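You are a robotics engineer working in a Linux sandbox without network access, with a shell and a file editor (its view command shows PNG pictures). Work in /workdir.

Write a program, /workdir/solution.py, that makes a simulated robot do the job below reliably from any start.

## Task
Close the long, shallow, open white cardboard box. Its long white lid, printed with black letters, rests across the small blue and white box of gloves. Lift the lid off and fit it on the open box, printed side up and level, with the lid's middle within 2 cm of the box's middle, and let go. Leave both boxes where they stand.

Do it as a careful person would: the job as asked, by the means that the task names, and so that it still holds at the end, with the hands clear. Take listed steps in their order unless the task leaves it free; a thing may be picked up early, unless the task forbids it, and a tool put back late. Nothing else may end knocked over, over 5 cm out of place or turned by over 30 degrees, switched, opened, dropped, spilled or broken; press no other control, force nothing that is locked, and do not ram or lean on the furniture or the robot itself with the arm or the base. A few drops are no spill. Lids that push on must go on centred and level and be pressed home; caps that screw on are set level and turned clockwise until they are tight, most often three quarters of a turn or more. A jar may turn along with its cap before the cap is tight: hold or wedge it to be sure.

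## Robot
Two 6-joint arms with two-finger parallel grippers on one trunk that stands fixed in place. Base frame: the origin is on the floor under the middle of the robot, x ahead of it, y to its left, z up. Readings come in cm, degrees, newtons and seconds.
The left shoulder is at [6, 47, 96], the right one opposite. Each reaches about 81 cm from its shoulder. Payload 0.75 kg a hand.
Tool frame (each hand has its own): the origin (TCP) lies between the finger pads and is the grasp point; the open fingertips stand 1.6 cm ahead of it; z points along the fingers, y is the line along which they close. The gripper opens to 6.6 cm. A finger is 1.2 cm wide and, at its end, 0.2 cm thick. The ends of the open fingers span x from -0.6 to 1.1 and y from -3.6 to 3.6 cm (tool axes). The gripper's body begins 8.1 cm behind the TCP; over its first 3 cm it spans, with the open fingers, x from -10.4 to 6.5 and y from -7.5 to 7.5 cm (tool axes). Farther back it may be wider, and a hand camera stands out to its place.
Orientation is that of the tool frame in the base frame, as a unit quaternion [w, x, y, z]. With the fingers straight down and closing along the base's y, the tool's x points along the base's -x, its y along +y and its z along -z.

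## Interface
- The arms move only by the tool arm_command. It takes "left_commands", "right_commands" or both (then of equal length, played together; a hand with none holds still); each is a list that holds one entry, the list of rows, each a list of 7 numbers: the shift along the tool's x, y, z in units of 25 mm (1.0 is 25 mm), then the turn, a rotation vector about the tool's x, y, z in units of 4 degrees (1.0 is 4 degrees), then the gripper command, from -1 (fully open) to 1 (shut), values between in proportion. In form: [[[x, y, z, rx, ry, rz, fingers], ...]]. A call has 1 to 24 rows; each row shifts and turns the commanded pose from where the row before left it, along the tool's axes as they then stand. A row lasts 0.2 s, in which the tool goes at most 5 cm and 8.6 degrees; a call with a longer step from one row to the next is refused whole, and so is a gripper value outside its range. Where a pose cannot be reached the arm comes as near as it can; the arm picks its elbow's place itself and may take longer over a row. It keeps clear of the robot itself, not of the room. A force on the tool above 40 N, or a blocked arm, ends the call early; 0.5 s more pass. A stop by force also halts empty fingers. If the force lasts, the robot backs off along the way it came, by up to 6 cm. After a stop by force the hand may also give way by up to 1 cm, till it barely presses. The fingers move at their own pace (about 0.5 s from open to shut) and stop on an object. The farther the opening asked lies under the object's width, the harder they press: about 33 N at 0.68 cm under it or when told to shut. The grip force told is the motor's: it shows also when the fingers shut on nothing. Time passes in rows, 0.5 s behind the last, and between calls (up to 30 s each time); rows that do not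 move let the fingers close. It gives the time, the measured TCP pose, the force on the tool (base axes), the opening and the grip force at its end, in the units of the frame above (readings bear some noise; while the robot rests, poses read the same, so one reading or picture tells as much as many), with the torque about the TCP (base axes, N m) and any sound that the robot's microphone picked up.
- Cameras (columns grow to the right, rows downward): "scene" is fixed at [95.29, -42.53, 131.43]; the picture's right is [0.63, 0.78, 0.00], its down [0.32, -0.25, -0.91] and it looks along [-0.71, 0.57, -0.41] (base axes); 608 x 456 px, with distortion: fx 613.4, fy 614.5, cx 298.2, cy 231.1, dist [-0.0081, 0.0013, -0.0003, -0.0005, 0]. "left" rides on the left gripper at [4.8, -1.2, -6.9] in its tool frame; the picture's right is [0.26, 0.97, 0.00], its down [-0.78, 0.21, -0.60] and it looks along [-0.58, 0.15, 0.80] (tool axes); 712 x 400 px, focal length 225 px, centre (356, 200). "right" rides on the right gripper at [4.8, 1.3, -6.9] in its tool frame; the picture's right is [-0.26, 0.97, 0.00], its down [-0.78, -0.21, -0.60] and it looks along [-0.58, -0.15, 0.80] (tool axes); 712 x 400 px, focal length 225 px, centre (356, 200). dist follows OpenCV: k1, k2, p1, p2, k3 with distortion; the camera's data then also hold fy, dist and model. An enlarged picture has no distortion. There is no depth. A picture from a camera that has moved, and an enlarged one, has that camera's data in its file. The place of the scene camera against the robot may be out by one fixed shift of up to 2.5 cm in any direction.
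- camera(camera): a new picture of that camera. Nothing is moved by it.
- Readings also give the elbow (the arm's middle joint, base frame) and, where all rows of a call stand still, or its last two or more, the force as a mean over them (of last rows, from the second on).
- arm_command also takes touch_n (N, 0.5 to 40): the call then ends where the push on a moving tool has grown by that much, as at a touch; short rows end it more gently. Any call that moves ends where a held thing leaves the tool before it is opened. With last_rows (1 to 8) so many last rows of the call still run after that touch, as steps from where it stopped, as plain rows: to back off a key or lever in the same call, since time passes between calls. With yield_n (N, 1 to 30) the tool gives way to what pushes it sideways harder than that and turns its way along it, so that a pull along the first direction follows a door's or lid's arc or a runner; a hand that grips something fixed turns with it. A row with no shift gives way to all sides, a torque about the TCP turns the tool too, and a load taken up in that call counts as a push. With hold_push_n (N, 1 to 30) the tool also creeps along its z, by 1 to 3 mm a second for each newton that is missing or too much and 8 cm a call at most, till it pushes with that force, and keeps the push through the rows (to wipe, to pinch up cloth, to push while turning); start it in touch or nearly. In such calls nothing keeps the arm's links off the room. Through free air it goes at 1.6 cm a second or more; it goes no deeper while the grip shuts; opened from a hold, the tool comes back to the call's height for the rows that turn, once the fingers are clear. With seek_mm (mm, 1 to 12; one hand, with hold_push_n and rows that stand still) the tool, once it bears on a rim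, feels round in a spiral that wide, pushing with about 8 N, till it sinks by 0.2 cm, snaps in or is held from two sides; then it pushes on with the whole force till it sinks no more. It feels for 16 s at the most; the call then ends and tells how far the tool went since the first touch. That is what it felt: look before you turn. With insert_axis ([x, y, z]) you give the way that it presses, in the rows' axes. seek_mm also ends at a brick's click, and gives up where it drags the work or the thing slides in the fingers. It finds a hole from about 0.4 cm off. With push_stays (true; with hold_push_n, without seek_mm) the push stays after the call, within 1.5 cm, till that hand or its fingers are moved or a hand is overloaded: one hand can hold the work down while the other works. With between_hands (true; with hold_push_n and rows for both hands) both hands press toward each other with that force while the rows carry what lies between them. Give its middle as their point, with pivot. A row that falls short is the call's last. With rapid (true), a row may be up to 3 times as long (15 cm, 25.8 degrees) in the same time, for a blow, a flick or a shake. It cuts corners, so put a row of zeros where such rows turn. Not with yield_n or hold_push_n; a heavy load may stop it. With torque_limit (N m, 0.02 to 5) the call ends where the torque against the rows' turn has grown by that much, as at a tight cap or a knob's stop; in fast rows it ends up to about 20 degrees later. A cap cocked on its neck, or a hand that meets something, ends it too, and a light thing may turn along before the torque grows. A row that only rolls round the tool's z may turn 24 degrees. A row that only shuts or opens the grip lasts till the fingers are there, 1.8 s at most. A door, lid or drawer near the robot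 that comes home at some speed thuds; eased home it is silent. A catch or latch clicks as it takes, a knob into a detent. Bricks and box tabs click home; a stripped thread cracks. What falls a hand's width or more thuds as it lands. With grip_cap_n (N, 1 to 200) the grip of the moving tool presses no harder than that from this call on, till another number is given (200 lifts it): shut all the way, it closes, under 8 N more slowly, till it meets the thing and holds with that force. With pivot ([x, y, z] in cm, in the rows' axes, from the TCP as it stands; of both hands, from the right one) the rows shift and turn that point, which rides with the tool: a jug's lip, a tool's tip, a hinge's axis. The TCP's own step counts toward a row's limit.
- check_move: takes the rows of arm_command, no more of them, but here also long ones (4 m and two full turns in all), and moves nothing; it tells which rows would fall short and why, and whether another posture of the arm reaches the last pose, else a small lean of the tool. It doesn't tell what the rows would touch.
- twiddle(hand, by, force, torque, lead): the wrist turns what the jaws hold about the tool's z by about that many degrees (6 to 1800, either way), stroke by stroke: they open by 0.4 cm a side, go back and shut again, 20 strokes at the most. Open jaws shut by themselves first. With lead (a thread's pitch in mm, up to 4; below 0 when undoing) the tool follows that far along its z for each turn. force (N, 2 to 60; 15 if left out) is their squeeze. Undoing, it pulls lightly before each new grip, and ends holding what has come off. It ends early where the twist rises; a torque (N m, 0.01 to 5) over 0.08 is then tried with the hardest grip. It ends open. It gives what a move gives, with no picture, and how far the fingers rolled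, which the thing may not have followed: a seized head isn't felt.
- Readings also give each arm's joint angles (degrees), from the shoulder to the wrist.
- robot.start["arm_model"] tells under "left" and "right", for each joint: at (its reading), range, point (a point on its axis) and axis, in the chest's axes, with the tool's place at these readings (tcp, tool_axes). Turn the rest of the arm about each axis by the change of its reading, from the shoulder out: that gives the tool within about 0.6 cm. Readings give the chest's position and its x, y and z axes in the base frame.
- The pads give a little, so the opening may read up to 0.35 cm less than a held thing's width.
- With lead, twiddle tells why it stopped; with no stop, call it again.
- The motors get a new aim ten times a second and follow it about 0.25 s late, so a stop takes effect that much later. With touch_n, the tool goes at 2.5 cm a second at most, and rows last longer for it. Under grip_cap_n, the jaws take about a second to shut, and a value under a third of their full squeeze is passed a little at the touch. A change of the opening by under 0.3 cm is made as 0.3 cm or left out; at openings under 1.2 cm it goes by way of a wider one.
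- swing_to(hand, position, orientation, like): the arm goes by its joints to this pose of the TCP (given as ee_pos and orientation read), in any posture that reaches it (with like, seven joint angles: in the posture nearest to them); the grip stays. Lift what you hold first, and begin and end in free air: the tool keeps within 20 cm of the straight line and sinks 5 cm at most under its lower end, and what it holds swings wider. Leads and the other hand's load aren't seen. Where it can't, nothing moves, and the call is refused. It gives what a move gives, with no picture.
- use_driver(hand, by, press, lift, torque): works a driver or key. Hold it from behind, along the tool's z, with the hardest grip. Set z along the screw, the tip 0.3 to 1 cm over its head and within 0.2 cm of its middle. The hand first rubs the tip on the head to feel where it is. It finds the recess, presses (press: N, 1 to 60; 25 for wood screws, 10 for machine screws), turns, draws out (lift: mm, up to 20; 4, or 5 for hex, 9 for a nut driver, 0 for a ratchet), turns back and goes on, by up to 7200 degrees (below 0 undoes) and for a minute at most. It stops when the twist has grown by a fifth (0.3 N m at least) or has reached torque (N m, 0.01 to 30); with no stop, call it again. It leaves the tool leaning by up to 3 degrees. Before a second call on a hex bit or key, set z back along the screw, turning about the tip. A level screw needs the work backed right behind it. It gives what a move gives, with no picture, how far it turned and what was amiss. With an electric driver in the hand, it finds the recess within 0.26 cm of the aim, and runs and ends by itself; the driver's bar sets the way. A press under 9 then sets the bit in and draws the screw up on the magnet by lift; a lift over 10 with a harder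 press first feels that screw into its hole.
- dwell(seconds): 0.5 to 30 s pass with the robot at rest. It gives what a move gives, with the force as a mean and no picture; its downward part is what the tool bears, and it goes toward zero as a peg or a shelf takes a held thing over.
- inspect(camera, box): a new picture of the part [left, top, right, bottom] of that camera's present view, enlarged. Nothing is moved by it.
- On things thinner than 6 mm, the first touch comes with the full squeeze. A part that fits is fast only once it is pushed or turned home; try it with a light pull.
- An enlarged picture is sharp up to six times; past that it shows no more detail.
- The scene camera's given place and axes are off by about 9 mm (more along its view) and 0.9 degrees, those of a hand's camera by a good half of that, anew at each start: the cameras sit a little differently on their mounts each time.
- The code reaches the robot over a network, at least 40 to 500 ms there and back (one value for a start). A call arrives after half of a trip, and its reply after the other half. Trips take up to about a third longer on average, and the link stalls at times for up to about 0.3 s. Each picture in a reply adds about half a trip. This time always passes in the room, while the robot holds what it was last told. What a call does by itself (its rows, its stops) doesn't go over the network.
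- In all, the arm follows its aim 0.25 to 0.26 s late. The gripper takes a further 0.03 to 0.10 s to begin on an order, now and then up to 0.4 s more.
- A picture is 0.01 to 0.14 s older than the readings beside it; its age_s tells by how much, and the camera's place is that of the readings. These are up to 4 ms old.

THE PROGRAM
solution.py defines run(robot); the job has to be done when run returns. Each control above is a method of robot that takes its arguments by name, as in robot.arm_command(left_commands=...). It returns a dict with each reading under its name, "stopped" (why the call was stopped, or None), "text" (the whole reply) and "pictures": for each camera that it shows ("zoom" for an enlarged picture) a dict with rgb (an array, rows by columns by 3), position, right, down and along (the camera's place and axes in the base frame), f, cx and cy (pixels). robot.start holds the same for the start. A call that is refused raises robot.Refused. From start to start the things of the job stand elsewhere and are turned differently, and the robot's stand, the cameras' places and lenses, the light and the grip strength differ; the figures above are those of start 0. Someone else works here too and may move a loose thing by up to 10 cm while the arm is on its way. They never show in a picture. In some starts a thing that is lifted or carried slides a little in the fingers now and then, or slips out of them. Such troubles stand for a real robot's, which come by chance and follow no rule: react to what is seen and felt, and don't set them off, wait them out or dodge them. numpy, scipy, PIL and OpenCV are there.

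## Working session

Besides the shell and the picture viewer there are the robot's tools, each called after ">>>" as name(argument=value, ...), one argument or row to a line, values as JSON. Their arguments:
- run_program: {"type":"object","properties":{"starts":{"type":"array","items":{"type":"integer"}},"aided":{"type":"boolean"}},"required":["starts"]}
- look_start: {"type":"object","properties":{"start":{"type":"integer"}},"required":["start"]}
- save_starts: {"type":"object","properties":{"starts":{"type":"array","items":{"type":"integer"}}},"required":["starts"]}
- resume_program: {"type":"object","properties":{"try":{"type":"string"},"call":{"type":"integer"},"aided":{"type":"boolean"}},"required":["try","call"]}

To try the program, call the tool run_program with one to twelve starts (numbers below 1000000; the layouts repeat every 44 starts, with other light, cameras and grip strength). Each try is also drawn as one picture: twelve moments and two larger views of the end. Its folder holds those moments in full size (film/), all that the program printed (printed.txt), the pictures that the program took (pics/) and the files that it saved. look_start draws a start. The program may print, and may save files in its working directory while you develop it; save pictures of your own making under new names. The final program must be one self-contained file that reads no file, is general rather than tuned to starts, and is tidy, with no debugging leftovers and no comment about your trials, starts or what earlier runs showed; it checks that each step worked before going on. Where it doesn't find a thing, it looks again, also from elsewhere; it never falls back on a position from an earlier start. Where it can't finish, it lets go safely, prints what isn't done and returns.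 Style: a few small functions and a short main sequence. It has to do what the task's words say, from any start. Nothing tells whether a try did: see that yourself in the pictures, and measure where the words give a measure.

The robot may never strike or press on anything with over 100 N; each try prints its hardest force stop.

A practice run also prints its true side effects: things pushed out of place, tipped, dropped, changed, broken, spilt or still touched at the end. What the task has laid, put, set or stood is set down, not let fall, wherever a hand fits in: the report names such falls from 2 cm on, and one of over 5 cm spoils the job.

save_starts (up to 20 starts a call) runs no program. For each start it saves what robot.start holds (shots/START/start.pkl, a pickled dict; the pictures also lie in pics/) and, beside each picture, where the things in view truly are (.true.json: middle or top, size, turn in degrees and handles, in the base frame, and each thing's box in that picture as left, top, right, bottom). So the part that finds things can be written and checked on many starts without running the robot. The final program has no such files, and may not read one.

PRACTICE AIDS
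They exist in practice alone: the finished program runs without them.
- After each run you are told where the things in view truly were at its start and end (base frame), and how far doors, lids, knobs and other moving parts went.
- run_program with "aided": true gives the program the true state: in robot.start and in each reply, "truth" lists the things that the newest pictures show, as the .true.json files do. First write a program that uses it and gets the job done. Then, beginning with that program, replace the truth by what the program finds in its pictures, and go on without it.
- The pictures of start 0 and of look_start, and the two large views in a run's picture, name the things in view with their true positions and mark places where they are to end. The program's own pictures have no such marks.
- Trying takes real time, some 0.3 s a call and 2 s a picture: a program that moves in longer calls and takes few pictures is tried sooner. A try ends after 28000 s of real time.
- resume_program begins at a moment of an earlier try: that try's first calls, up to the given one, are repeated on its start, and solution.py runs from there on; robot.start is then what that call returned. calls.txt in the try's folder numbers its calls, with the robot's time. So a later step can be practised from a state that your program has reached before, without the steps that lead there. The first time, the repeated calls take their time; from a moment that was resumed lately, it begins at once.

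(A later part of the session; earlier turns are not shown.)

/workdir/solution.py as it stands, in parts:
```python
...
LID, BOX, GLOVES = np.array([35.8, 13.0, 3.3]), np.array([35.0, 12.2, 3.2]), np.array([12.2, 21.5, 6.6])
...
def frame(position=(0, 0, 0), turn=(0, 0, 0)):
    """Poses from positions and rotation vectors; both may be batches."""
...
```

View /workdir/runs/085_start1129/film.png

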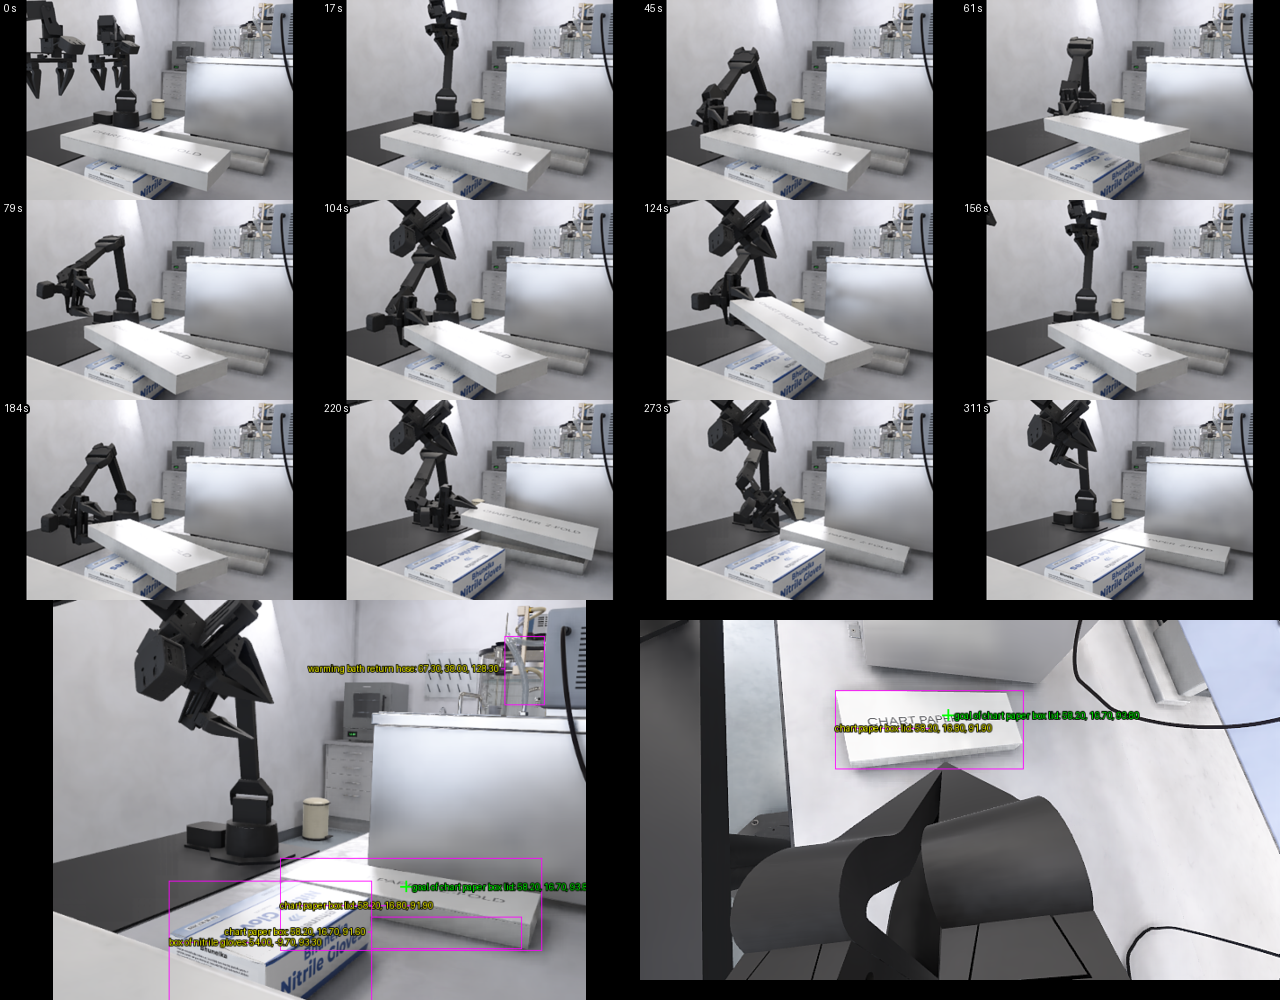

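>>> run_program(
  starts=[1187],
  aided=false,
)

```text
start 1187: the program ran to its end; ended at 160 s after 102 calls; force stops 0; side effects: none; picture: runs/087_start1187/film.png
truly, at the start (base frame, cm): chart paper box lid middle [44.0, -4.7, 98.2], turned 0.0 degrees; chart paper box middle [41.9, 18.1, 91.6], turned -170.0 degrees; centrifuge speed knob middle [47.8, -52.1, 93.2], turned to 0.0 degrees (shut 0.0, open 270.0); centrifuge lid middle [62.6, -48.5, 107.6], turned to -0.0 degrees (shut 0.0, open 100.0); centrifuge middle [62.8, -48.5, 98.0], turned -88.0 degrees; centrifuge power button middle [48.6, -57.5, 92.6], slid to -0.0 (shut 0.0, open 0.2); box of nitrile gloves middle [44.0, -4.7, 93.3], turned -90.0 degrees
truly, at the end (base frame, cm): chart paper box lid middle [41.9, 18.5, 91.9], turned 12.0 degrees; chart paper box middle [41.8, 18.5, 91.6], turned -168.0 degrees; box of nitrile gloves middle [44.0, -4.7, 93.3], turned -90.0 degrees
truly, parts that move: centrifuge speed knob turns from 0 (shut) to 270 (open) degrees: 0 at the start, 0 to 0 on the way, 0 at the end; centrifuge lid turns from 0 (shut) to 100 (open) degrees: -0 at the start, -0 to -0 on the way, -0 at the end; centrifuge power button slides from 0 (shut) to 2 (open) mm: -0 at the start, -0 to -0 on the way, -0 at the end
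```

```bash
cd /workdir && cp final_082.py test_moved.py && cat >> test_moved.py <<'EOF'


_survey, _run, _state = survey, run, {}


def survey(arms, size, height, lookouts):
    pose = _survey(arms, size, height, lookouts)
    if size is _state["which"] and not _state["used"]:
        _state["used"] = True
        print("TEST: stale", "lid" if size is LID else "box", "by", np.round(_state["shift"], 1), "turn", round(_state["turn"]))
        return frame(_state["shift"]) @ pose @ frame(turn=[0, 0, _state["turn"]])
    return pose


def run(robot):
    r = np.random.default_rng(int(robot.start["pictures"]["scene"]["rgb"].sum()))
    a, d = r.uniform(0, 2 * np.pi), r.uniform(4, 10)
    _state.update(which=LID if r.random() < 0.55 else BOX, used=False, shift=np.array([d * np.cos(a), d * np.sin(a), 0]),
                  turn=r.uniform(-12, 12))
    _run(robot)
EOF
cp test_moved.py solution.py && python3 -c "import solution"
```

```text
(no output)
```

>>> run_program(
  starts=[1200,1203,1206,1209,1212,1215,1218,1221,1224,1227],
  aided=true,
)

```text
start 1200: the program ran to its end; ended at 240 s after 180 calls; force stops 0; side effects: none; picture: runs/088_start1200/film.png
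truly, at the start (base frame, cm): chart paper box lid middle [51.4, -8.0, 98.2], turned 0.0 degrees; chart paper box middle [38.6, 23.7, 91.6], turned -6.0 degrees; centrifuge lid middle [62.9, -43.0, 107.6], turned to -0.0 degrees (shut 0.0, open 100.0); centrifuge middle [63.2, -43.0, 98.0], turned -90.0 degrees
truly, at the end (base frame, cm): chart paper box lid middle [38.6, 24.1, 91.9], turned -4.0 degrees; chart paper box middle [38.5, 24.2, 91.6], turned -4.0 degrees; box of nitrile gloves middle [51.4, -8.0, 93.3], turned -90.0 degrees
truly, parts that move: centrifuge lid turns from 0 (shut) to 100 (open) degrees: -0 at the start, -0 to -0 on the way, -0 at the end; centrifuge speed knob turns from 0 (shut) to 270 (open) degrees: 0 at the start, 0 to 0 on the way, 0 at the end
TEST: stale box by [-6.2 -4.9  0. ] turn 9
Trouble: the box has been moved

start 1203: the program ran to its end; ended at 236 s after 145 calls; force stops 0; side effects: none; picture: runs/088_start1203/film.png
truly, at the start (base frame, cm): chart paper box lid middle [42.1, -18.0, 98.2], turned 0.0 degrees; chart paper box middle [53.6, 6.0, 91.6], turned -18.0 degrees; box of nitrile gloves middle [42.1, -18.0, 93.3], turned -90.0 degrees
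truly, at the end (base frame, cm): chart paper box lid middle [54.4, 6.3, 91.9], turned -15.0 degrees; chart paper box middle [54.3, 6.3, 91.6], turned -15.0 degrees; box of nitrile gloves middle [42.1, -18.0, 93.3], turned -90.0 degrees; warming bath return hose middle [62.3, 38.0, 128.3]; steel bath lid middle [51.5, 51.0, 120.7], turned -90.0 degrees
truly, parts that move: centrifuge lid turns from 0 (shut) to 100 (open) degrees: -0 at the start, -0 to -0 on the way, -0 at the end; centrifuge speed knob turns from 0 (shut) to 270 (open) degrees: 0 at the start, 0 to 0 on the way, 0 at the end
TEST: stale lid by [ 1.3 -7.   0. ] turn 0

start 1206: the program ran to its end; ended at 250 s after 160 calls; force stops 0; side effects: none; picture: runs/088_start1206/film.png
truly, at the start (base frame, cm): chart paper box lid middle [49.0, -20.8, 98.2], turned 0.0 degrees; chart paper box middle [46.0, 15.5, 91.6], turned 80.0 degrees; box of nitrile gloves middle [49.0, -20.8, 93.3], turned -90.0 degrees; centrifuge lid middle [67.9, -48.0, 107.6], turned to -0.0 degrees (shut 0.0, open 100.0)
truly, at the end (base frame, cm): chart paper box lid middle [45.5, 16.1, 91.9], turned 81.0 degrees; chart paper box middle [45.6, 16.0, 91.6], turned 81.0 degrees; box of nitrile gloves middle [49.0, -20.8, 93.3], turned -90.0 degrees; warming bath return hose middle [62.3, 43.0, 128.3]
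truly, parts that move: centrifuge lid turns from 0 (shut) to 100 (open) degrees: -0 at the start, -0 to -0 on the way, -0 at the end; centrifuge speed knob turns from 0 (shut) to 270 (open) degrees: 0 at the start, 0 to 0 on the way, 0 at the end; centrifuge power button slides from 0 (shut) to 2 (open) mm: -0 at the start, -0 to -0 on the way, -0 at the end
TEST: stale box by [ 0.1 -5.   0. ] turn -3
Trouble: the box has been moved

start 1209: the program ran to its end; ended at 201 s after 121 calls; force stops 0; side effects: none; picture: runs/088_start1209/film.png
truly, at the start (base frame, cm): chart paper box lid middle [49.0, -10.3, 98.2], turned 0.0 degrees; chart paper box middle [60.9, 16.4, 91.6], turned 11.0 degrees; box of nitrile gloves middle [49.0, -10.3, 93.3], turned -90.0 degrees
truly, at the end (base frame, cm): chart paper box lid middle [61.2, 16.5, 91.9], turned 12.0 degrees; chart paper box middle [61.1, 16.6, 91.6], turned 12.0 degrees; box of nitrile gloves middle [49.0, -10.3, 93.3], turned -90.0 degrees; warming bath return hose middle [62.3, 38.0, 128.3]; warming bath cord middle [84.2, 16.7, 114.8]; steel bath lid middle [51.5, 51.0, 120.7], turned -90.0 degrees
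truly, parts that move: centrifuge lid turns from 0 (shut) to 100 (open) degrees: -0 at the start, -0 to -0 on the way, -0 at the end; centrifuge speed knob turns from 0 (shut) to 270 (open) degrees: 0 at the start, 0 to 0 on the way, 0 at the end; centrifuge power button slides from 0 (shut) to 2 (open) mm: -0 at the start, -0 to -0 on the way, -0 at the end
TEST: stale box by [-4.7  0.6  0. ] turn -10

start 1212: the program ran to its end; ended at 195 s after 132 calls; force stops 0; side effects: none; picture: runs/088_start1212/film.png
truly, at the start (base frame, cm): chart paper box lid middle [54.0, -4.8, 98.2], turned 0.0 degrees; chart paper box middle [49.9, 24.4, 91.6], turned 13.0 degrees; box of nitrile gloves middle [54.0, -4.8, 93.3], turned -90.0 degrees
truly, at the end (base frame, cm): chart paper box lid middle [49.8, 24.4, 91.9], turned 14.0 degrees; chart paper box middle [49.7, 24.4, 91.6], turned 14.0 degrees; box of nitrile gloves middle [54.0, -4.8, 93.3], turned -90.0 degrees
truly, parts that move: centrifuge lid turns from 0 (shut) to 100 (open) degrees: -0 at the start, -0 to -0 on the way, -0 at the end; centrifuge speed knob turns from 0 (shut) to 270 (open) degrees: 0 at the start, 0 to 0 on the way, 0 at the end
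TEST: stale lid by [ 4.4 -2.3  0. ] turn 7

start 1215: the program ran to its end; ended at 136 s after 88 calls; force stops 0; side effects: none; picture: runs/088_start1215/film.png
truly, at the start (base frame, cm): chart paper box lid middle [54.0, -1.8, 98.2], turned 0.0 degrees; chart paper box middle [49.8, 17.6, 91.6], turned 178.0 degrees; box of nitrile gloves middle [54.0, -1.8, 93.3], turned -90.0 degrees; steel bath lid middle [56.5, 56.0, 120.7], turned -90.0 degrees
truly, at the end (base frame, cm): chart paper box lid middle [49.9, 17.9, 91.9], turned 0.0 degrees; chart paper box middle [49.8, 17.9, 91.6], turned 180.0 degrees; box of nitrile gloves middle [54.0, -1.8, 93.3], turned -90.0 degrees
truly, parts that move: centrifuge lid turns from 0 (shut) to 100 (open) degrees: -0 at the start, -0 to -0 on the way, -0 at the end; centrifuge power button slides from 0 (shut) to 2 (open) mm: -0 at the start, -0 to -0 on the way, -0 at the end
TEST: stale lid by [-0.3 -5.6  0. ] turn -10

start 1218: the program ran to its end; ended at 280 s after 150 calls; force stops 0; side effects: none; picture: runs/088_start1218/film.png
truly, at the start (base frame, cm): chart paper box lid middle [34.3, -13.0, 98.2], turned 0.0 degrees; chart paper box middle [39.5, 24.3, 91.6], turned 5.0 degrees; box of nitrile gloves middle [34.3, -13.0, 93.3], turned -90.0 degrees; warming bath return hose middle [57.3, 43.0, 128.3]; steel bath lid middle [46.5, 56.0, 120.7], turned -90.0 degrees
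truly, at the end (base frame, cm): chart paper box lid middle [39.3, 24.9, 91.9], turned 7.0 degrees; chart paper box middle [39.2, 24.9, 91.6], turned 7.0 degrees; box of nitrile gloves middle [34.3, -13.0, 93.3], turned -90.0 degrees
truly, parts that move: centrifuge lid turns from 0 (shut) to 100 (open) degrees: -0 at the start, -0 to -0 on the way, -0 at the end; centrifuge speed knob turns from 0 (shut) to 270 (open) degrees: 0 at the start, 0 to 0 on the way, 0 at the end; centrifuge power button slides from 0 (shut) to 2 (open) mm: -0 at the start, -0 to -0 on the way, -0 at the end
TEST: stale box by [-5.  -3.3  0. ] turn -6
Trouble: the box has been moved

start 1221: the program ran to its end; ended at 317 s after 192 calls; force stops 0; side effects: none; picture: runs/088_start1221/film.png
truly, at the start (base frame, cm): chart paper box lid middle [54.0, -26.4, 98.2], turned 0.0 degrees; chart paper box middle [49.0, 12.9, 91.6], turned -9.0 degrees; box of nitrile gloves middle [54.0, -26.4, 93.3], turned -90.0 degrees
truly, at the end (base frame, cm): chart paper box lid middle [49.8, 12.9, 91.9], turned -6.0 degrees; chart paper box middle [49.7, 13.0, 91.6], turned -6.0 degrees; box of nitrile gloves middle [54.0, -26.4, 93.3], turned -90.0 degrees
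truly, parts that move: centrifuge lid turns from 0 (shut) to 100 (open) degrees: -0 at the start, -0 to -0 on the way, -0 at the end; centrifuge speed knob turns from 0 (shut) to 270 (open) degrees: 0 at the start, 0 to 0 on the way, 0 at the end
TEST: stale box by [7.8 2.9 0. ] turn -5
Trouble: the box has been moved

start 1224: the program ran to its end; ended at 332 s after 173 calls; force stops 0; side effects: none; picture: runs/088_start1224/film.png
truly, at the start (base frame, cm): chart paper box lid middle [60.9, -8.0, 98.2], turned 0.0 degrees; chart paper box middle [63.8, 15.7, 91.6], turned 4.0 degrees; box of nitrile gloves middle [60.9, -8.0, 93.3], turned -90.0 degrees; centrifuge lid middle [67.9, -43.0, 107.6], turned to -0.0 degrees (shut 0.0, open 100.0)
truly, at the end (base frame, cm): chart paper box lid middle [63.6, 16.1, 91.9], turned 6.0 degrees; chart paper box middle [63.6, 16.0, 91.6], turned 6.0 degrees; box of nitrile gloves middle [60.9, -8.0, 93.3], turned -90.0 degrees
truly, parts that move: centrifuge lid turns from 0 (shut) to 100 (open) degrees: -0 at the start, -0 to -0 on the way, -0 at the end; centrifuge speed knob turns from 0 (shut) to 270 (open) degrees: 0 at the start, 0 to 0 on the way, 0 at the end
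TEST: stale box by [-0.5 -7.6  0. ] turn 10
Trouble: the box has been moved

start 1227: the program ran to its end; ended at 288 s after 170 calls; force stops 0; side effects: none; picture: runs/088_start1227/film.png
truly, at the start (base frame, cm): chart paper box lid middle [54.0, -10.9, 98.2], turned 0.0 degrees; chart paper box middle [48.1, 15.4, 91.6], turned 0.0 degrees; centrifuge power button middle [58.7, -61.4, 92.6], slid to -0.0 (shut 0.0, open 0.2); box of nitrile gloves middle [54.0, -10.9, 93.3], turned -90.0 degrees; steel bath lid middle [56.5, 51.0, 120.7], turned -90.0 degrees; centrifuge lid middle [72.9, -53.0, 107.6], turned to -0.0 degrees (shut 0.0, open 100.0); centrifuge middle [73.2, -53.0, 98.0], turned -90.0 degrees
truly, at the end (base frame, cm): chart paper box lid middle [48.6, 16.0, 91.9], turned 2.0 degrees; chart paper box middle [48.6, 16.0, 91.6], turned 2.0 degrees; box of nitrile gloves middle [54.0, -10.9, 93.3], turned -90.0 degrees
truly, parts that move: centrifuge power button slides from 0 (shut) to 2 (open) mm: -0 at the start, -0 to -0 on the way, -0 at the end; centrifuge lid turns from 0 (shut) to 100 (open) degrees: -0 at the start, -0 to -0 on the way, -0 at the end; centrifuge speed knob turns from 0 (shut) to 270 (open) degrees: 0 at the start, 0 to 0 on the way, 0 at the end
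TEST: stale box by [7.1 0.4 0. ] turn 12
Trouble: the box has been moved
```

```bash
cd /workdir && cp final_082.py solution.py
```

```text
(no output)
```

```bash
cd /workdir && sed -e 's/r.uniform(4, 10)/r.uniform(7, 10)/' -e 's/r.random() < 0.55/r.random() < 2/' test_moved.py > test_moved_lid.py && cp test_moved_lid.py solution.py && python3 -c "import solution"
```

```text
(no output)
```

>>> run_program(
  starts=[1230,1232,1234,1236,1238,1240,1242,1245,1248,1251],
  aided=true,
)

```text
start 1230: the program ran to its end; ended at 150 s after 99 calls; force stops 0; side effects: none; picture: runs/089_start1230/film.png
truly, at the start (base frame, cm): chart paper box lid middle [49.0, -21.0, 98.2], turned 0.0 degrees; chart paper box middle [49.0, 9.0, 91.6], turned -165.0 degrees; centrifuge power button middle [53.7, -61.4, 92.6], slid to -0.0 (shut 0.0, open 0.2); centrifuge speed knob middle [53.1, -56.0, 93.2], turned to 0.0 degrees (shut 0.0, open 270.0); box of nitrile gloves middle [49.0, -21.0, 93.3], turned -90.0 degrees; centrifuge lid middle [67.9, -53.0, 107.6], turned to -0.0 degrees (shut 0.0, open 100.0)
truly, at the end (base frame, cm): chart paper box lid middle [49.3, 9.6, 91.9], turned 16.0 degrees; chart paper box middle [49.2, 9.5, 91.6], turned -164.0 degrees; warming bath return hose middle [62.3, 38.0, 128.3]; steel bath lid middle [51.5, 51.0, 120.7], turned -90.0 degrees; box of nitrile gloves middle [49.0, -21.0, 93.3], turned -90.0 degrees
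truly, parts that move: centrifuge power button slides from 0 (shut) to 2 (open) mm: -0 at the start, -0 to -0 on the way, -0 at the end; centrifuge speed knob turns from 0 (shut) to 270 (open) degrees: 0 at the start, 0 to 0 on the way, 0 at the end; centrifuge lid turns from 0 (shut) to 100 (open) degrees: -0 at the start, -0 to -0 on the way, -0 at the end
TEST: stale lid by [ 5.4 -7.4  0. ] turn 3

start 1232: the program ran to its end; ended at 158 s after 102 calls; force stops 0; side effects: none; picture: runs/089_start1232/film.png
truly, at the start (base frame, cm): chart paper box lid middle [54.0, -5.1, 98.2], turned 0.0 degrees; chart paper box middle [44.8, 19.5, 91.6], turned -170.0 degrees; centrifuge power button middle [58.7, -56.4, 92.6], slid to -0.0 (shut 0.0, open 0.2); centrifuge speed knob middle [58.1, -51.0, 93.2], turned to 0.0 degrees (shut 0.0, open 270.0); box of nitrile gloves middle [54.0, -5.1, 93.3], turned -90.0 degrees; steel bath lid middle [56.5, 56.0, 120.7], turned -90.0 degrees; centrifuge lid middle [72.9, -48.0, 107.6], turned to -0.0 degrees (shut 0.0, open 100.0); warming bath return hose middle [67.3, 43.0, 128.3]; centrifuge middle [73.2, -48.0, 98.0], turned -90.0 degrees
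truly, at the end (base frame, cm): chart paper box lid middle [44.7, 19.8, 91.9], turned 11.0 degrees; chart paper box middle [44.6, 19.8, 91.6], turned -169.0 degrees; box of nitrile gloves middle [54.0, -5.1, 93.3], turned -90.0 degrees
truly, parts that move: centrifuge power button slides from 0 (shut) to 2 (open) mm: -0 at the start, -0 to -0 on the way, -0 at the end; centrifuge speed knob turns from 0 (shut) to 270 (open) degrees: 0 at the start, 0 to 0 on the way, 0 at the end; centrifuge lid turns from 0 (shut) to 100 (open) degrees: -0 at the start, -0 to -0 on the way, -0 at the end
TEST: stale lid by [8.6 0.3 0. ] turn 4

start 1234: the program ran to its end; ended at 302 s after 164 calls; force stops 0; side effects: none; picture: runs/089_start1234/film.png
truly, at the start (base frame, cm): chart paper box lid middle [54.0, -9.0, 98.2], turned 0.0 degrees; chart paper box middle [65.2, 16.2, 91.6], turned -5.0 degrees; box of nitrile gloves middle [54.0, -9.0, 93.3], turned -90.0 degrees; centrifuge speed knob middle [58.1, -36.0, 93.2], turned to 0.0 degrees (shut 0.0, open 270.0)
truly, at the end (base frame, cm): chart paper box lid middle [65.2, 17.1, 91.9], turned -2.0 degrees; chart paper box middle [65.1, 17.0, 91.6], turned -2.0 degrees; box of nitrile gloves middle [54.0, -9.0, 93.3], turned -90.0 degrees; centrifuge lid middle [72.9, -33.0, 107.6], turned to -0.0 degrees (shut 0.0, open 100.0); centrifuge speed knob middle [58.1, -36.0, 93.2], turned to 0.0 degrees (shut 0.0, open 270.0); centrifuge middle [73.2, -33.0, 98.0], turned -90.0 degrees
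truly, parts that move: centrifuge speed knob turns from 0 (shut) to 270 (open) degrees: 0 at the start, 0 to 0 on the way, 0 at the end; centrifuge lid turns from 0 (shut) to 100 (open) degrees: -0 at the start, -0 to -0 on the way, -0 at the end; centrifuge power button slides from 0 (shut) to 2 (open) mm: -0 at the start, -0 to -0 on the way, -0 at the end
TEST: stale lid by [-6.7 -4.9  0. ] turn 1
Trouble: the lid is not where it was

start 1236: the program ran to its end; ended at 248 s after 140 calls; force stops 0; side effects: none; picture: runs/089_start1236/film.png
truly, at the start (base frame, cm): chart paper box lid middle [44.0, -7.9, 98.2], turned 0.0 degrees; chart paper box middle [39.0, 19.4, 91.6], turned -22.0 degrees; box of nitrile gloves middle [44.0, -7.9, 93.3], turned -90.0 degrees; steel bath lid middle [46.5, 51.0, 120.7], turned -90.0 degrees; warming bath return hose middle [57.3, 38.0, 128.3]
truly, at the end (base frame, cm): chart paper box lid middle [39.4, 19.7, 91.9], turned -21.0 degrees; chart paper box middle [39.3, 19.8, 91.6], turned -21.0 degrees; box of nitrile gloves middle [44.0, -7.9, 93.3], turned -90.0 degrees; steel bath lid middle [46.5, 51.0, 120.7], turned -90.0 degrees
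truly, parts that move: centrifuge lid turns from 0 (shut) to 100 (open) degrees: -0 at the start, -0 to -0 on the way, -0 at the end; centrifuge speed knob turns from 0 (shut) to 270 (open) degrees: 0 at the start, 0 to 0 on the way, 0 at the end
TEST: stale lid by [ 7.  -2.5  0. ] turn 3
Trouble: the lid is not where it was

start 1238: the program ran to its end; ended at 140 s after 94 calls; force stops 0; side effects: none; picture: runs/089_start1238/film.png
truly, at the start (base frame, cm): chart paper box lid middle [49.0, -13.7, 98.2], turned 0.0 degrees; chart paper box middle [44.0, 12.2, 91.6], turned -159.0 degrees; box of nitrile gloves middle [49.0, -13.7, 93.3], turned -90.0 degrees; steel bath lid middle [51.5, 46.0, 120.7], turned -90.0 degrees
truly, at the end (base frame, cm): chart paper box lid middle [44.2, 12.4, 91.9], turned 21.0 degrees; chart paper box middle [44.1, 12.5, 91.6], turned -159.0 degrees; steel bath lid middle [51.5, 46.0, 120.7], turned -90.0 degrees; warming bath return hose middle [62.3, 33.0, 128.3]; box of nitrile gloves middle [49.0, -13.7, 93.3], turned -90.0 degrees
truly, parts that move: centrifuge lid turns from 0 (shut) to 100 (open) degrees: -0 at the start, -0 to -0 on the way, -0 at the end
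TEST: stale lid by [5.  7.5 0. ] turn -3

start 1240: the program ran to its end; ended at 168 s after 98 calls; force stops 0; side effects: none; picture: runs/089_start1240/film.png
truly, at the start (base frame, cm): chart paper box lid middle [49.0, -9.8, 98.2], turned 0.0 degrees; chart paper box middle [44.2, 17.5, 91.6], turned 8.0 degrees; centrifuge speed knob middle [53.0, -51.0, 93.2], turned to 0.0 degrees (shut 0.0, open 270.0); box of nitrile gloves middle [49.0, -9.8, 93.3], turned -90.0 degrees; centrifuge lid middle [67.9, -48.0, 107.6], turned to -0.0 degrees (shut 0.0, open 100.0); centrifuge middle [68.2, -48.0, 98.0], turned -90.0 degrees; steel bath lid middle [51.5, 56.0, 120.7], turned -90.0 degrees
truly, at the end (base frame, cm): chart paper box lid middle [44.5, 17.8, 91.9], turned 10.0 degrees; chart paper box middle [44.4, 17.9, 91.6], turned 10.0 degrees; box of nitrile gloves middle [49.0, -9.8, 93.3], turned -90.0 degrees
truly, parts that move: centrifuge speed knob turns from 0 (shut) to 270 (open) degrees: 0 at the start, 0 to 0 on the way, 0 at the end; centrifuge lid turns from 0 (shut) to 100 (open) degrees: -0 at the start, -0 to -0 on the way, -0 at the end
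TEST: stale lid by [-2.2 -6.7  0. ] turn -9

start 1242: the program ran to its end; ended at 218 s after 129 calls; force stops 0; side effects: none; picture: runs/089_start1242/film.png
truly, at the start (base frame, cm): chart paper box lid middle [49.0, -16.3, 98.2], turned 0.0 degrees; chart paper box middle [50.3, 14.6, 91.6], turned -26.0 degrees; box of nitrile gloves middle [49.0, -16.3, 93.3], turned -90.0 degrees; centrifuge lid middle [67.9, -48.0, 107.6], turned to -0.0 degrees (shut 0.0, open 100.0); centrifuge middle [68.2, -48.0, 98.0], turned -90.0 degrees
truly, at the end (base frame, cm): chart paper box lid middle [50.2, 15.5, 91.9], turned -23.0 degrees; chart paper box middle [50.1, 15.6, 91.6], turned -23.0 degrees; box of nitrile gloves middle [49.0, -16.3, 93.3], turned -90.0 degrees
truly, parts that move: centrifuge lid turns from 0 (shut) to 100 (open) degrees: -0 at the start, -0 to -0 on the way, -0 at the end
TEST: stale lid by [ 7.1 -1.3  0. ] turn 6

start 1245: the program ran to its end; ended at 230 s after 138 calls; force stops 0; side effects: none; picture: runs/089_start1245/film.png
truly, at the start (base frame, cm): chart paper box lid middle [49.0, -7.2, 98.2], turned 0.0 degrees; chart paper box middle [50.0, 17.5, 91.6], turned -21.0 degrees; box of nitrile gloves middle [49.0, -7.2, 93.3], turned -90.0 degrees; centrifuge lid middle [67.9, -48.0, 107.6], turned to -0.0 degrees (shut 0.0, open 100.0); centrifuge middle [68.2, -48.0, 98.0], turned -90.0 degrees; steel bath lid middle [51.5, 56.0, 120.7], turned -90.0 degrees; warming bath return hose middle [62.3, 43.0, 128.3]
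truly, at the end (base frame, cm): chart paper box lid middle [50.0, 17.8, 91.9], turned -18.0 degrees; chart paper box middle [49.9, 17.8, 91.6], turned -18.0 degrees; box of nitrile gloves middle [49.0, -7.2, 93.3], turned -90.0 degrees; steel bath lid middle [51.5, 56.0, 120.7], turned -90.0 degrees; warming bath return hose middle [62.3, 43.0, 128.3]
truly, parts that move: centrifuge lid turns from 0 (shut) to 100 (open) degrees: -0 at the start, -0 to -0 on the way, -0 at the end
TEST: stale lid by [6.8 3.9 0. ] turn 11
Trouble: the lid is not where it was

start 1248: the program ran to its end; ended at 177 s after 103 calls; force stops 0; side effects: none; picture: runs/089_start1248/film.png
truly, at the start (base frame, cm): chart paper box lid middle [49.0, -4.5, 98.2], turned 0.0 degrees; chart paper box middle [46.9, 22.5, 91.6], turned 168.0 degrees; steel bath lid middle [51.5, 56.0, 120.7], turned -90.0 degrees; centrifuge lid middle [67.9, -48.0, 107.6], turned to -0.0 degrees (shut 0.0, open 100.0); centrifuge middle [68.2, -48.0, 98.0], turned -90.0 degrees; box of nitrile gloves middle [49.0, -4.5, 93.3], turned -90.0 degrees
truly, at the end (base frame, cm): chart paper box lid middle [47.3, 23.0, 91.9], turned -10.0 degrees; chart paper box middle [47.2, 23.0, 91.6], turned 170.0 degrees; box of nitrile gloves middle [49.0, -4.5, 93.3], turned -90.0 degrees; steel bath lid middle [51.5, 56.0, 120.7], turned -90.0 degrees
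truly, parts that move: centrifuge lid turns from 0 (shut) to 100 (open) degrees: -0 at the start, -0 to -0 on the way, -0 at the end; centrifuge speed knob turns from 0 (shut) to 270 (open) degrees: 0 at the start, 0 to 0 on the way, 0 at the end; centrifuge power button slides from 0 (shut) to 2 (open) mm: -0 at the start, -0 to -0 on the way, -0 at the end
TEST: stale lid by [-6.1  6.4  0. ] turn -3

start 1251: the program ran to its end; ended at 239 s after 143 calls; force stops 0; side effects: none; picture: runs/089_start1251/film.png
truly, at the start (base frame, cm): chart paper box lid middle [63.2, -18.0, 98.2], turned 0.0 degrees; chart paper box middle [57.3, 10.2, 91.6], turned 157.0 degrees; box of nitrile gloves middle [63.2, -18.0, 93.3], turned -90.0 degrees
truly, at the end (base frame, cm): chart paper box lid middle [57.4, 10.3, 91.9], turned -21.0 degrees; chart paper box middle [57.3, 10.3, 91.6], turned 159.0 degrees; box of nitrile gloves middle [63.2, -18.0, 93.3], turned -90.0 degrees; warming bath return hose middle [62.3, 38.0, 128.3]; steel bath lid middle [51.5, 51.0, 120.7], turned -90.0 degrees; warming bath cord middle [84.2, 16.7, 114.8]
truly, parts that move: centrifuge lid turns from 0 (shut) to 100 (open) degrees: -0 at the start, -0 to -0 on the way, -0 at the end; centrifuge speed knob turns from 0 (shut) to 270 (open) degrees: 0 at the start, 0 to 0 on the way, 0 at the end
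TEST: stale lid by [ 2.6 -7.9  0. ] turn 11
Trouble: the lid is not where it was
```

```bash
cd /workdir && cp final_082.py solution.py
```

```text
(no output)
```

```bash
cd /workdir && cmp solution.py final_082.py && echo "clean version in place" && grep -c "TEST" solution.py
```

```text
clean version in place
0
```

>>> run_program(
  starts=[1290,1291,1292,1293,1294,1295,1296,1297,1298,1299],
  aided=false,
)

```text
start 1290: the program ran to its end; ended at 194 s after 131 calls; force stops 0; side effects: none; picture: runs/090_start1290/film.png
truly, at the start (base frame, cm): chart paper box lid middle [39.1, -8.0, 98.2], turned 0.0 degrees; chart paper box middle [41.3, 24.8, 91.6], turned -10.0 degrees; centrifuge power button middle [53.7, -51.4, 92.6], slid to -0.0 (shut 0.0, open 0.2); centrifuge speed knob middle [53.1, -46.0, 93.2], turned to 0.0 degrees (shut 0.0, open 270.0); box of nitrile gloves middle [39.1, -8.0, 93.3], turned -90.0 degrees; centrifuge lid middle [67.9, -43.0, 107.6], turned to -0.0 degrees (shut 0.0, open 100.0); centrifuge middle [68.2, -43.0, 98.0], turned -90.0 degrees
truly, at the end (base frame, cm): chart paper box lid middle [41.9, 25.0, 91.9], turned -8.0 degrees; chart paper box middle [41.8, 25.1, 91.6], turned -8.0 degrees; box of nitrile gloves middle [39.1, -8.0, 93.3], turned -90.0 degrees
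truly, parts that move: centrifuge power button slides from 0 (shut) to 2 (open) mm: -0 at the start, -0 to -0 on the way, -0 at the end; centrifuge speed knob turns from 0 (shut) to 270 (open) degrees: 0 at the start, 0 to 0 on the way, 0 at the end; centrifuge lid turns from 0 (shut) to 100 (open) degrees: -0 at the start, -0 to -0 on the way, -0 at the end
Trouble: it found no way there; nothing moved

start 1291: the program ran to its end; ended at 211 s after 129 calls; force stops 0; side effects: none; picture: runs/090_start1291/film.png
truly, at the start (base frame, cm): chart paper box lid middle [42.1, -18.0, 98.2], turned 0.0 degrees; chart paper box middle [53.6, 6.0, 91.6], turned -18.0 degrees; box of nitrile gloves middle [42.1, -18.0, 93.3], turned -90.0 degrees; centrifuge lid middle [67.9, -53.0, 107.6], turned to -0.0 degrees (shut 0.0, open 100.0)
truly, at the end (base frame, cm): chart paper box lid middle [53.9, 6.3, 91.9], turned -15.0 degrees; chart paper box middle [53.8, 6.3, 91.6], turned -15.0 degrees; box of nitrile gloves middle [42.1, -18.0, 93.3], turned -90.0 degrees
truly, parts that move: centrifuge lid turns from 0 (shut) to 100 (open) degrees: -0 at the start, -0 to -0 on the way, -0 at the end

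start 1292: the program ran to its end; ended at 223 s after 126 calls; force stops 0; side effects: none; picture: runs/090_start1292/film.png
truly, at the start (base frame, cm): chart paper box lid middle [49.0, -4.5, 98.2], turned 0.0 degrees; chart paper box middle [46.9, 22.5, 91.6], turned 168.0 degrees; centrifuge power button middle [53.7, -56.4, 92.6], slid to -0.0 (shut 0.0, open 0.2); centrifuge speed knob middle [53.0, -51.0, 93.2], turned to 0.0 degrees (shut 0.0, open 270.0); centrifuge lid middle [67.9, -48.0, 107.6], turned to -0.0 degrees (shut 0.0, open 100.0); centrifuge middle [68.2, -48.0, 98.0], turned -90.0 degrees; box of nitrile gloves middle [49.0, -4.5, 93.3], turned -90.0 degrees
truly, at the end (base frame, cm): chart paper box lid middle [46.9, 23.0, 91.9], turned -10.0 degrees; chart paper box middle [46.9, 23.1, 91.6], turned 170.0 degrees; box of nitrile gloves middle [49.0, -4.5, 93.3], turned -90.0 degrees
truly, parts that move: centrifuge power button slides from 0 (shut) to 2 (open) mm: -0 at the start, -0 to -0 on the way, -0 at the end; centrifuge speed knob turns from 0 (shut) to 270 (open) degrees: 0 at the start, 0 to 0 on the way, 0 at the end; centrifuge lid turns from 0 (shut) to 100 (open) degrees: -0 at the start, -0 to -0 on the way, -0 at the end

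start 1293: the program ran to its end; ended at 197 s after 124 calls; force stops 0; side effects: none; picture: runs/090_start1293/film.png
truly, at the start (base frame, cm): chart paper box lid middle [54.8, -8.0, 98.2], turned 0.0 degrees; chart paper box middle [64.1, 12.4, 91.6], turned -174.0 degrees; box of nitrile gloves middle [54.8, -8.0, 93.3], turned -90.0 degrees; centrifuge lid middle [67.9, -43.0, 107.6], turned to -0.0 degrees (shut 0.0, open 100.0)
truly, at the end (base frame, cm): chart paper box lid middle [64.1, 13.0, 91.9], turned 8.0 degrees; chart paper box middle [64.0, 13.0, 91.6], turned -172.0 degrees; box of nitrile gloves middle [54.8, -8.0, 93.3], turned -90.0 degrees; centrifuge lid middle [67.9, -43.0, 107.6], turned to -0.0 degrees (shut 0.0, open 100.0)
truly, parts that move: centrifuge lid turns from 0 (shut) to 100 (open) degrees: -0 at the start, -0 to -0 on the way, -0 at the end; centrifuge speed knob turns from 0 (shut) to 270 (open) degrees: 0 at the start, 0 to 0 on the way, 0 at the end; centrifuge power button slides from 0 (shut) to 2 (open) mm: -0 at the start, -0 to -0 on the way, -0 at the end

start 1294: the program ran to its end; ended at 169 s after 108 calls; force stops 0; side effects: none; picture: runs/090_start1294/film.png
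truly, at the start (base frame, cm): chart paper box lid middle [49.0, -20.8, 98.2], turned 0.0 degrees; chart paper box middle [46.0, 15.5, 91.6], turned 80.0 degrees; box of nitrile gloves middle [49.0, -20.8, 93.3], turned -90.0 degrees; centrifuge lid middle [67.9, -48.0, 107.6], turned to -0.0 degrees (shut 0.0, open 100.0)
truly, at the end (base frame, cm): chart paper box lid middle [45.5, 16.1, 91.9], turned 81.0 degrees; chart paper box middle [45.6, 16.1, 91.6], turned 81.0 degrees; box of nitrile gloves middle [49.0, -20.8, 93.3], turned -90.0 degrees; warming bath return hose middle [62.3, 43.0, 128.3]
truly, parts that move: centrifuge lid turns from 0 (shut) to 100 (open) degrees: -0 at the start, -0 to -0 on the way, -0 at the end; centrifuge speed knob turns from 0 (shut) to 270 (open) degrees: 0 at the start, 0 to 0 on the way, 0 at the end; centrifuge power button slides from 0 (shut) to 2 (open) mm: -0 at the start, -0 to -0 on the way, -0 at the end

start 1295: the program ran to its end; ended at 191 s after 115 calls; force stops 0; side effects: none; picture: runs/090_start1295/film.png
truly, at the start (base frame, cm): chart paper box lid middle [63.2, -18.0, 98.2], turned 0.0 degrees; chart paper box middle [57.3, 10.2, 91.6], turned 157.0 degrees; box of nitrile gloves middle [63.2, -18.0, 93.3], turned -90.0 degrees
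truly, at the end (base frame, cm): chart paper box lid middle [57.4, 10.9, 91.9], turned -21.0 degrees; chart paper box middle [57.3, 10.9, 91.6], turned 159.0 degrees; box of nitrile gloves middle [63.2, -18.0, 93.3], turned -90.0 degrees; warming bath return hose middle [62.3, 38.0, 128.3]; steel bath lid middle [51.5, 51.0, 120.7], turned -90.0 degrees; warming bath cord middle [84.2, 16.7, 114.8]
truly, parts that move: centrifuge lid turns from 0 (shut) to 100 (open) degrees: -0 at the start, -0 to -0 on the way, -0 at the end; centrifuge speed knob turns from 0 (shut) to 270 (open) degrees: 0 at the start, 0 to 0 on the way, 0 at the end

start 1296: the program ran to its end; ended at 277 s after 142 calls; force stops 0; side effects: none; picture: runs/090_start1296/film.png
truly, at the start (base frame, cm): chart paper box lid middle [49.0, -1.2, 98.2], turned 0.0 degrees; chart paper box middle [56.5, 22.1, 91.6], turned -8.0 degrees; centrifuge power button middle [53.7, -56.4, 92.6], slid to -0.0 (shut 0.0, open 0.2); centrifuge speed knob middle [53.0, -51.0, 93.2], turned to 0.0 degrees (shut 0.0, open 270.0); centrifuge lid middle [67.9, -48.0, 107.6], turned to -0.0 degrees (shut 0.0, open 100.0); centrifuge middle [68.2, -48.0, 98.0], turned -90.0 degrees; box of nitrile gloves middle [49.0, -1.2, 93.3], turned -90.0 degrees; steel bath lid middle [51.5, 56.0, 120.7], turned -90.0 degrees
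truly, at the end (base frame, cm): chart paper box lid middle [56.5, 22.0, 91.9], turned -6.0 degrees; chart paper box middle [56.5, 22.1, 91.6], turned -6.0 degrees; box of nitrile gloves middle [49.0, -1.2, 93.3], turned -90.0 degrees; steel bath lid middle [51.5, 56.0, 120.7], turned -90.0 degrees
truly, parts that move: centrifuge power button slides from 0 (shut) to 2 (open) mm: -0 at the start, -0 to -0 on the way, -0 at the end; centrifuge speed knob turns from 0 (shut) to 270 (open) degrees: 0 at the start, 0 to 0 on the way, 0 at the end; centrifuge lid turns from 0 (shut) to 100 (open) degrees: -0 at the start, -0 to -0 on the way, -0 at the end

start 1297: the program ran to its end; ended at 189 s after 130 calls; force stops 0; side effects: none; picture: runs/090_start1297/film.png
truly, at the start (base frame, cm): chart paper box lid middle [49.0, -10.3, 98.2], turned 0.0 degrees; chart paper box middle [60.9, 16.4, 91.6], turned 11.0 degrees; centrifuge power button middle [53.7, -61.4, 92.6], slid to -0.0 (shut 0.0, open 0.2); box of nitrile gloves middle [49.0, -10.3, 93.3], turned -90.0 degrees; centrifuge lid middle [67.9, -53.0, 107.6], turned to -0.0 degrees (shut 0.0, open 100.0); centrifuge middle [68.2, -53.0, 98.0], turned -90.0 degrees; steel bath lid middle [51.5, 51.0, 120.7], turned -90.0 degrees; warming bath return hose middle [62.3, 38.0, 128.3]
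truly, at the end (base frame, cm): chart paper box lid middle [60.6, 16.9, 91.9], turned 13.0 degrees; chart paper box middle [60.5, 16.8, 91.6], turned 13.0 degrees; box of nitrile gloves middle [49.0, -10.3, 93.3], turned -90.0 degrees; warming bath return hose middle [62.3, 38.0, 128.3]; warming bath cord middle [84.2, 16.7, 114.8]; steel bath lid middle [51.5, 51.0, 120.7], turned -90.0 degrees
truly, parts that move: centrifuge power button slides from 0 (shut) to 2 (open) mm: -0 at the start, -0 to -0 on the way, -0 at the end; centrifuge lid turns from 0 (shut) to 100 (open) degrees: -0 at the start, -0 to -0 on the way, -0 at the end

start 1298: the program ran to its end; ended at 239 s after 141 calls; force stops 0; side effects: none; picture: runs/090_start1298/film.png
truly, at the start (base frame, cm): chart paper box lid middle [56.9, -13.0, 98.2], turned 0.0 degrees; chart paper box middle [47.2, 14.0, 91.6], turned -26.0 degrees; centrifuge power button middle [53.7, -56.4, 92.6], slid to -0.0 (shut 0.0, open 0.2); box of nitrile gloves middle [56.9, -13.0, 93.3], turned -90.0 degrees
truly, at the end (base frame, cm): chart paper box lid middle [47.7, 14.2, 91.9], turned -21.0 degrees; chart paper box middle [47.6, 14.3, 91.6], turned -21.0 degrees; box of nitrile gloves middle [56.9, -13.0, 93.3], turned -90.0 degrees; steel bath lid middle [51.5, 56.0, 120.7], turned -90.0 degrees
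truly, parts that move: centrifuge power button slides from 0 (shut) to 2 (open) mm: -0 at the start, -0 to -0 on the way, -0 at the end; centrifuge lid turns from 0 (shut) to 100 (open) degrees: -0 at the start, -0 to -0 on the way, -0 at the end

start 1299: the program ran to its end; ended at 260 s after 149 calls; force stops 0; side effects: none; picture: runs/090_start1299/film.png
truly, at the start (base frame, cm): chart paper box lid middle [49.0, -8.4, 98.2], turned 0.0 degrees; chart paper box middle [53.6, 18.7, 91.6], turned -5.0 degrees; box of nitrile gloves middle [49.0, -8.4, 93.3], turned -90.0 degrees; warming bath return hose middle [62.3, 43.0, 128.3]; steel bath lid middle [51.5, 56.0, 120.7], turned -90.0 degrees
truly, at the end (base frame, cm): chart paper box lid middle [54.0, 19.4, 91.9], turned -2.0 degrees; chart paper box middle [54.0, 19.5, 91.6], turned -2.0 degrees; box of nitrile gloves middle [49.0, -8.4, 93.3], turned -90.0 degrees; warming bath return hose middle [62.3, 43.0, 128.3]; steel bath lid middle [51.5, 56.0, 120.7], turned -90.0 degrees
truly, parts that move: centrifuge lid turns from 0 (shut) to 100 (open) degrees: -0 at the start, -0 to -0 on the way, -0 at the end; centrifuge speed knob turns from 0 (shut) to 270 (open) degrees: 0 at the start, 0 to 0 on the way, 0 at the end; centrifuge power button slides from 0 (shut) to 2 (open) mm: -0 at the start, -0 to -0 on the way, -0 at the end
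Trouble: it found no way there; nothing moved
Trouble: stopped in row 12 (left hand): the held thing left the tool; the commanded pose is now the measured one
```

View /workdir/runs/090_start1299/film.png

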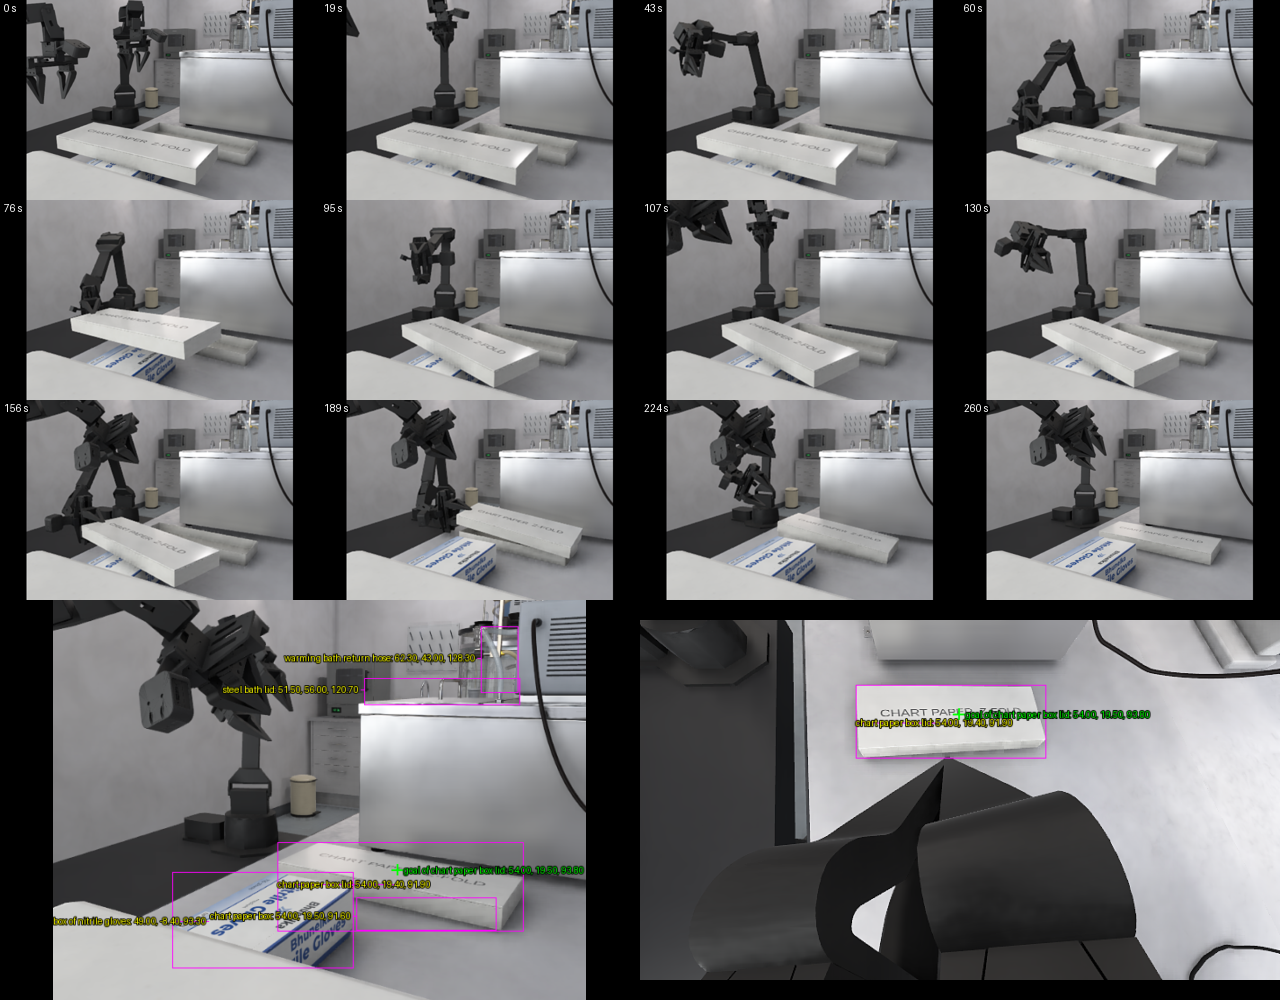

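```bash
cd /workdir && cmp solution.py final_082.py && cmp solution.py runs/090_start1299/solution.py && echo same; for d in runs/08[3-7]_start* runs/090_start*; do [ -s $d/printed.txt ] && { echo "$d:"; cat $d/printed.txt; }; done; tail -32 runs/090_start1299/calls.txt
```

```text
same
runs/085_start1129:
Trouble: the lid has slid in the fingers
runs/086_start1137:
Trouble: stopped in row 14 (right hand): the held thing left the tool; the commanded pose is now the measured one
runs/090_start1290:
Trouble: it found no way there; nothing moved
runs/090_start1299:
Trouble: it found no way there; nothing moved
Trouble: stopped in row 12 (left hand): the held thing left the tool; the commanded pose is now the measured one
117 200.1 s arm_command
118 201.6 s arm_command
119 203.0 s arm_command
120 204.7 s arm_command
121 205.0 s inspect
122 207.4 s arm_command
123 210.1 s arm_command
124 211.5 s arm_command
125 213.6 s arm_command
126 215.1 s arm_command
127 217.5 s arm_command
128 219.1 s arm_command
129 220.8 s arm_command
130 221.1 s inspect
131 224.2 s arm_command
132 225.3 s swing_to
133 225.7 s inspect
134 229.4 s arm_command
135 230.9 s arm_command
136 231.3 s inspect
137 234.7 s arm_command
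138 236.3 s arm_command
139 238.0 s arm_command
140 239.7 s arm_command
141 245.1 s arm_command
142 248.7 s arm_command
143 250.4 s arm_command
144 252.5 s arm_command
145 255.0 s arm_command
146 255.3 s inspect
147 256.7 s inspect
148 259.4 s arm_command
```

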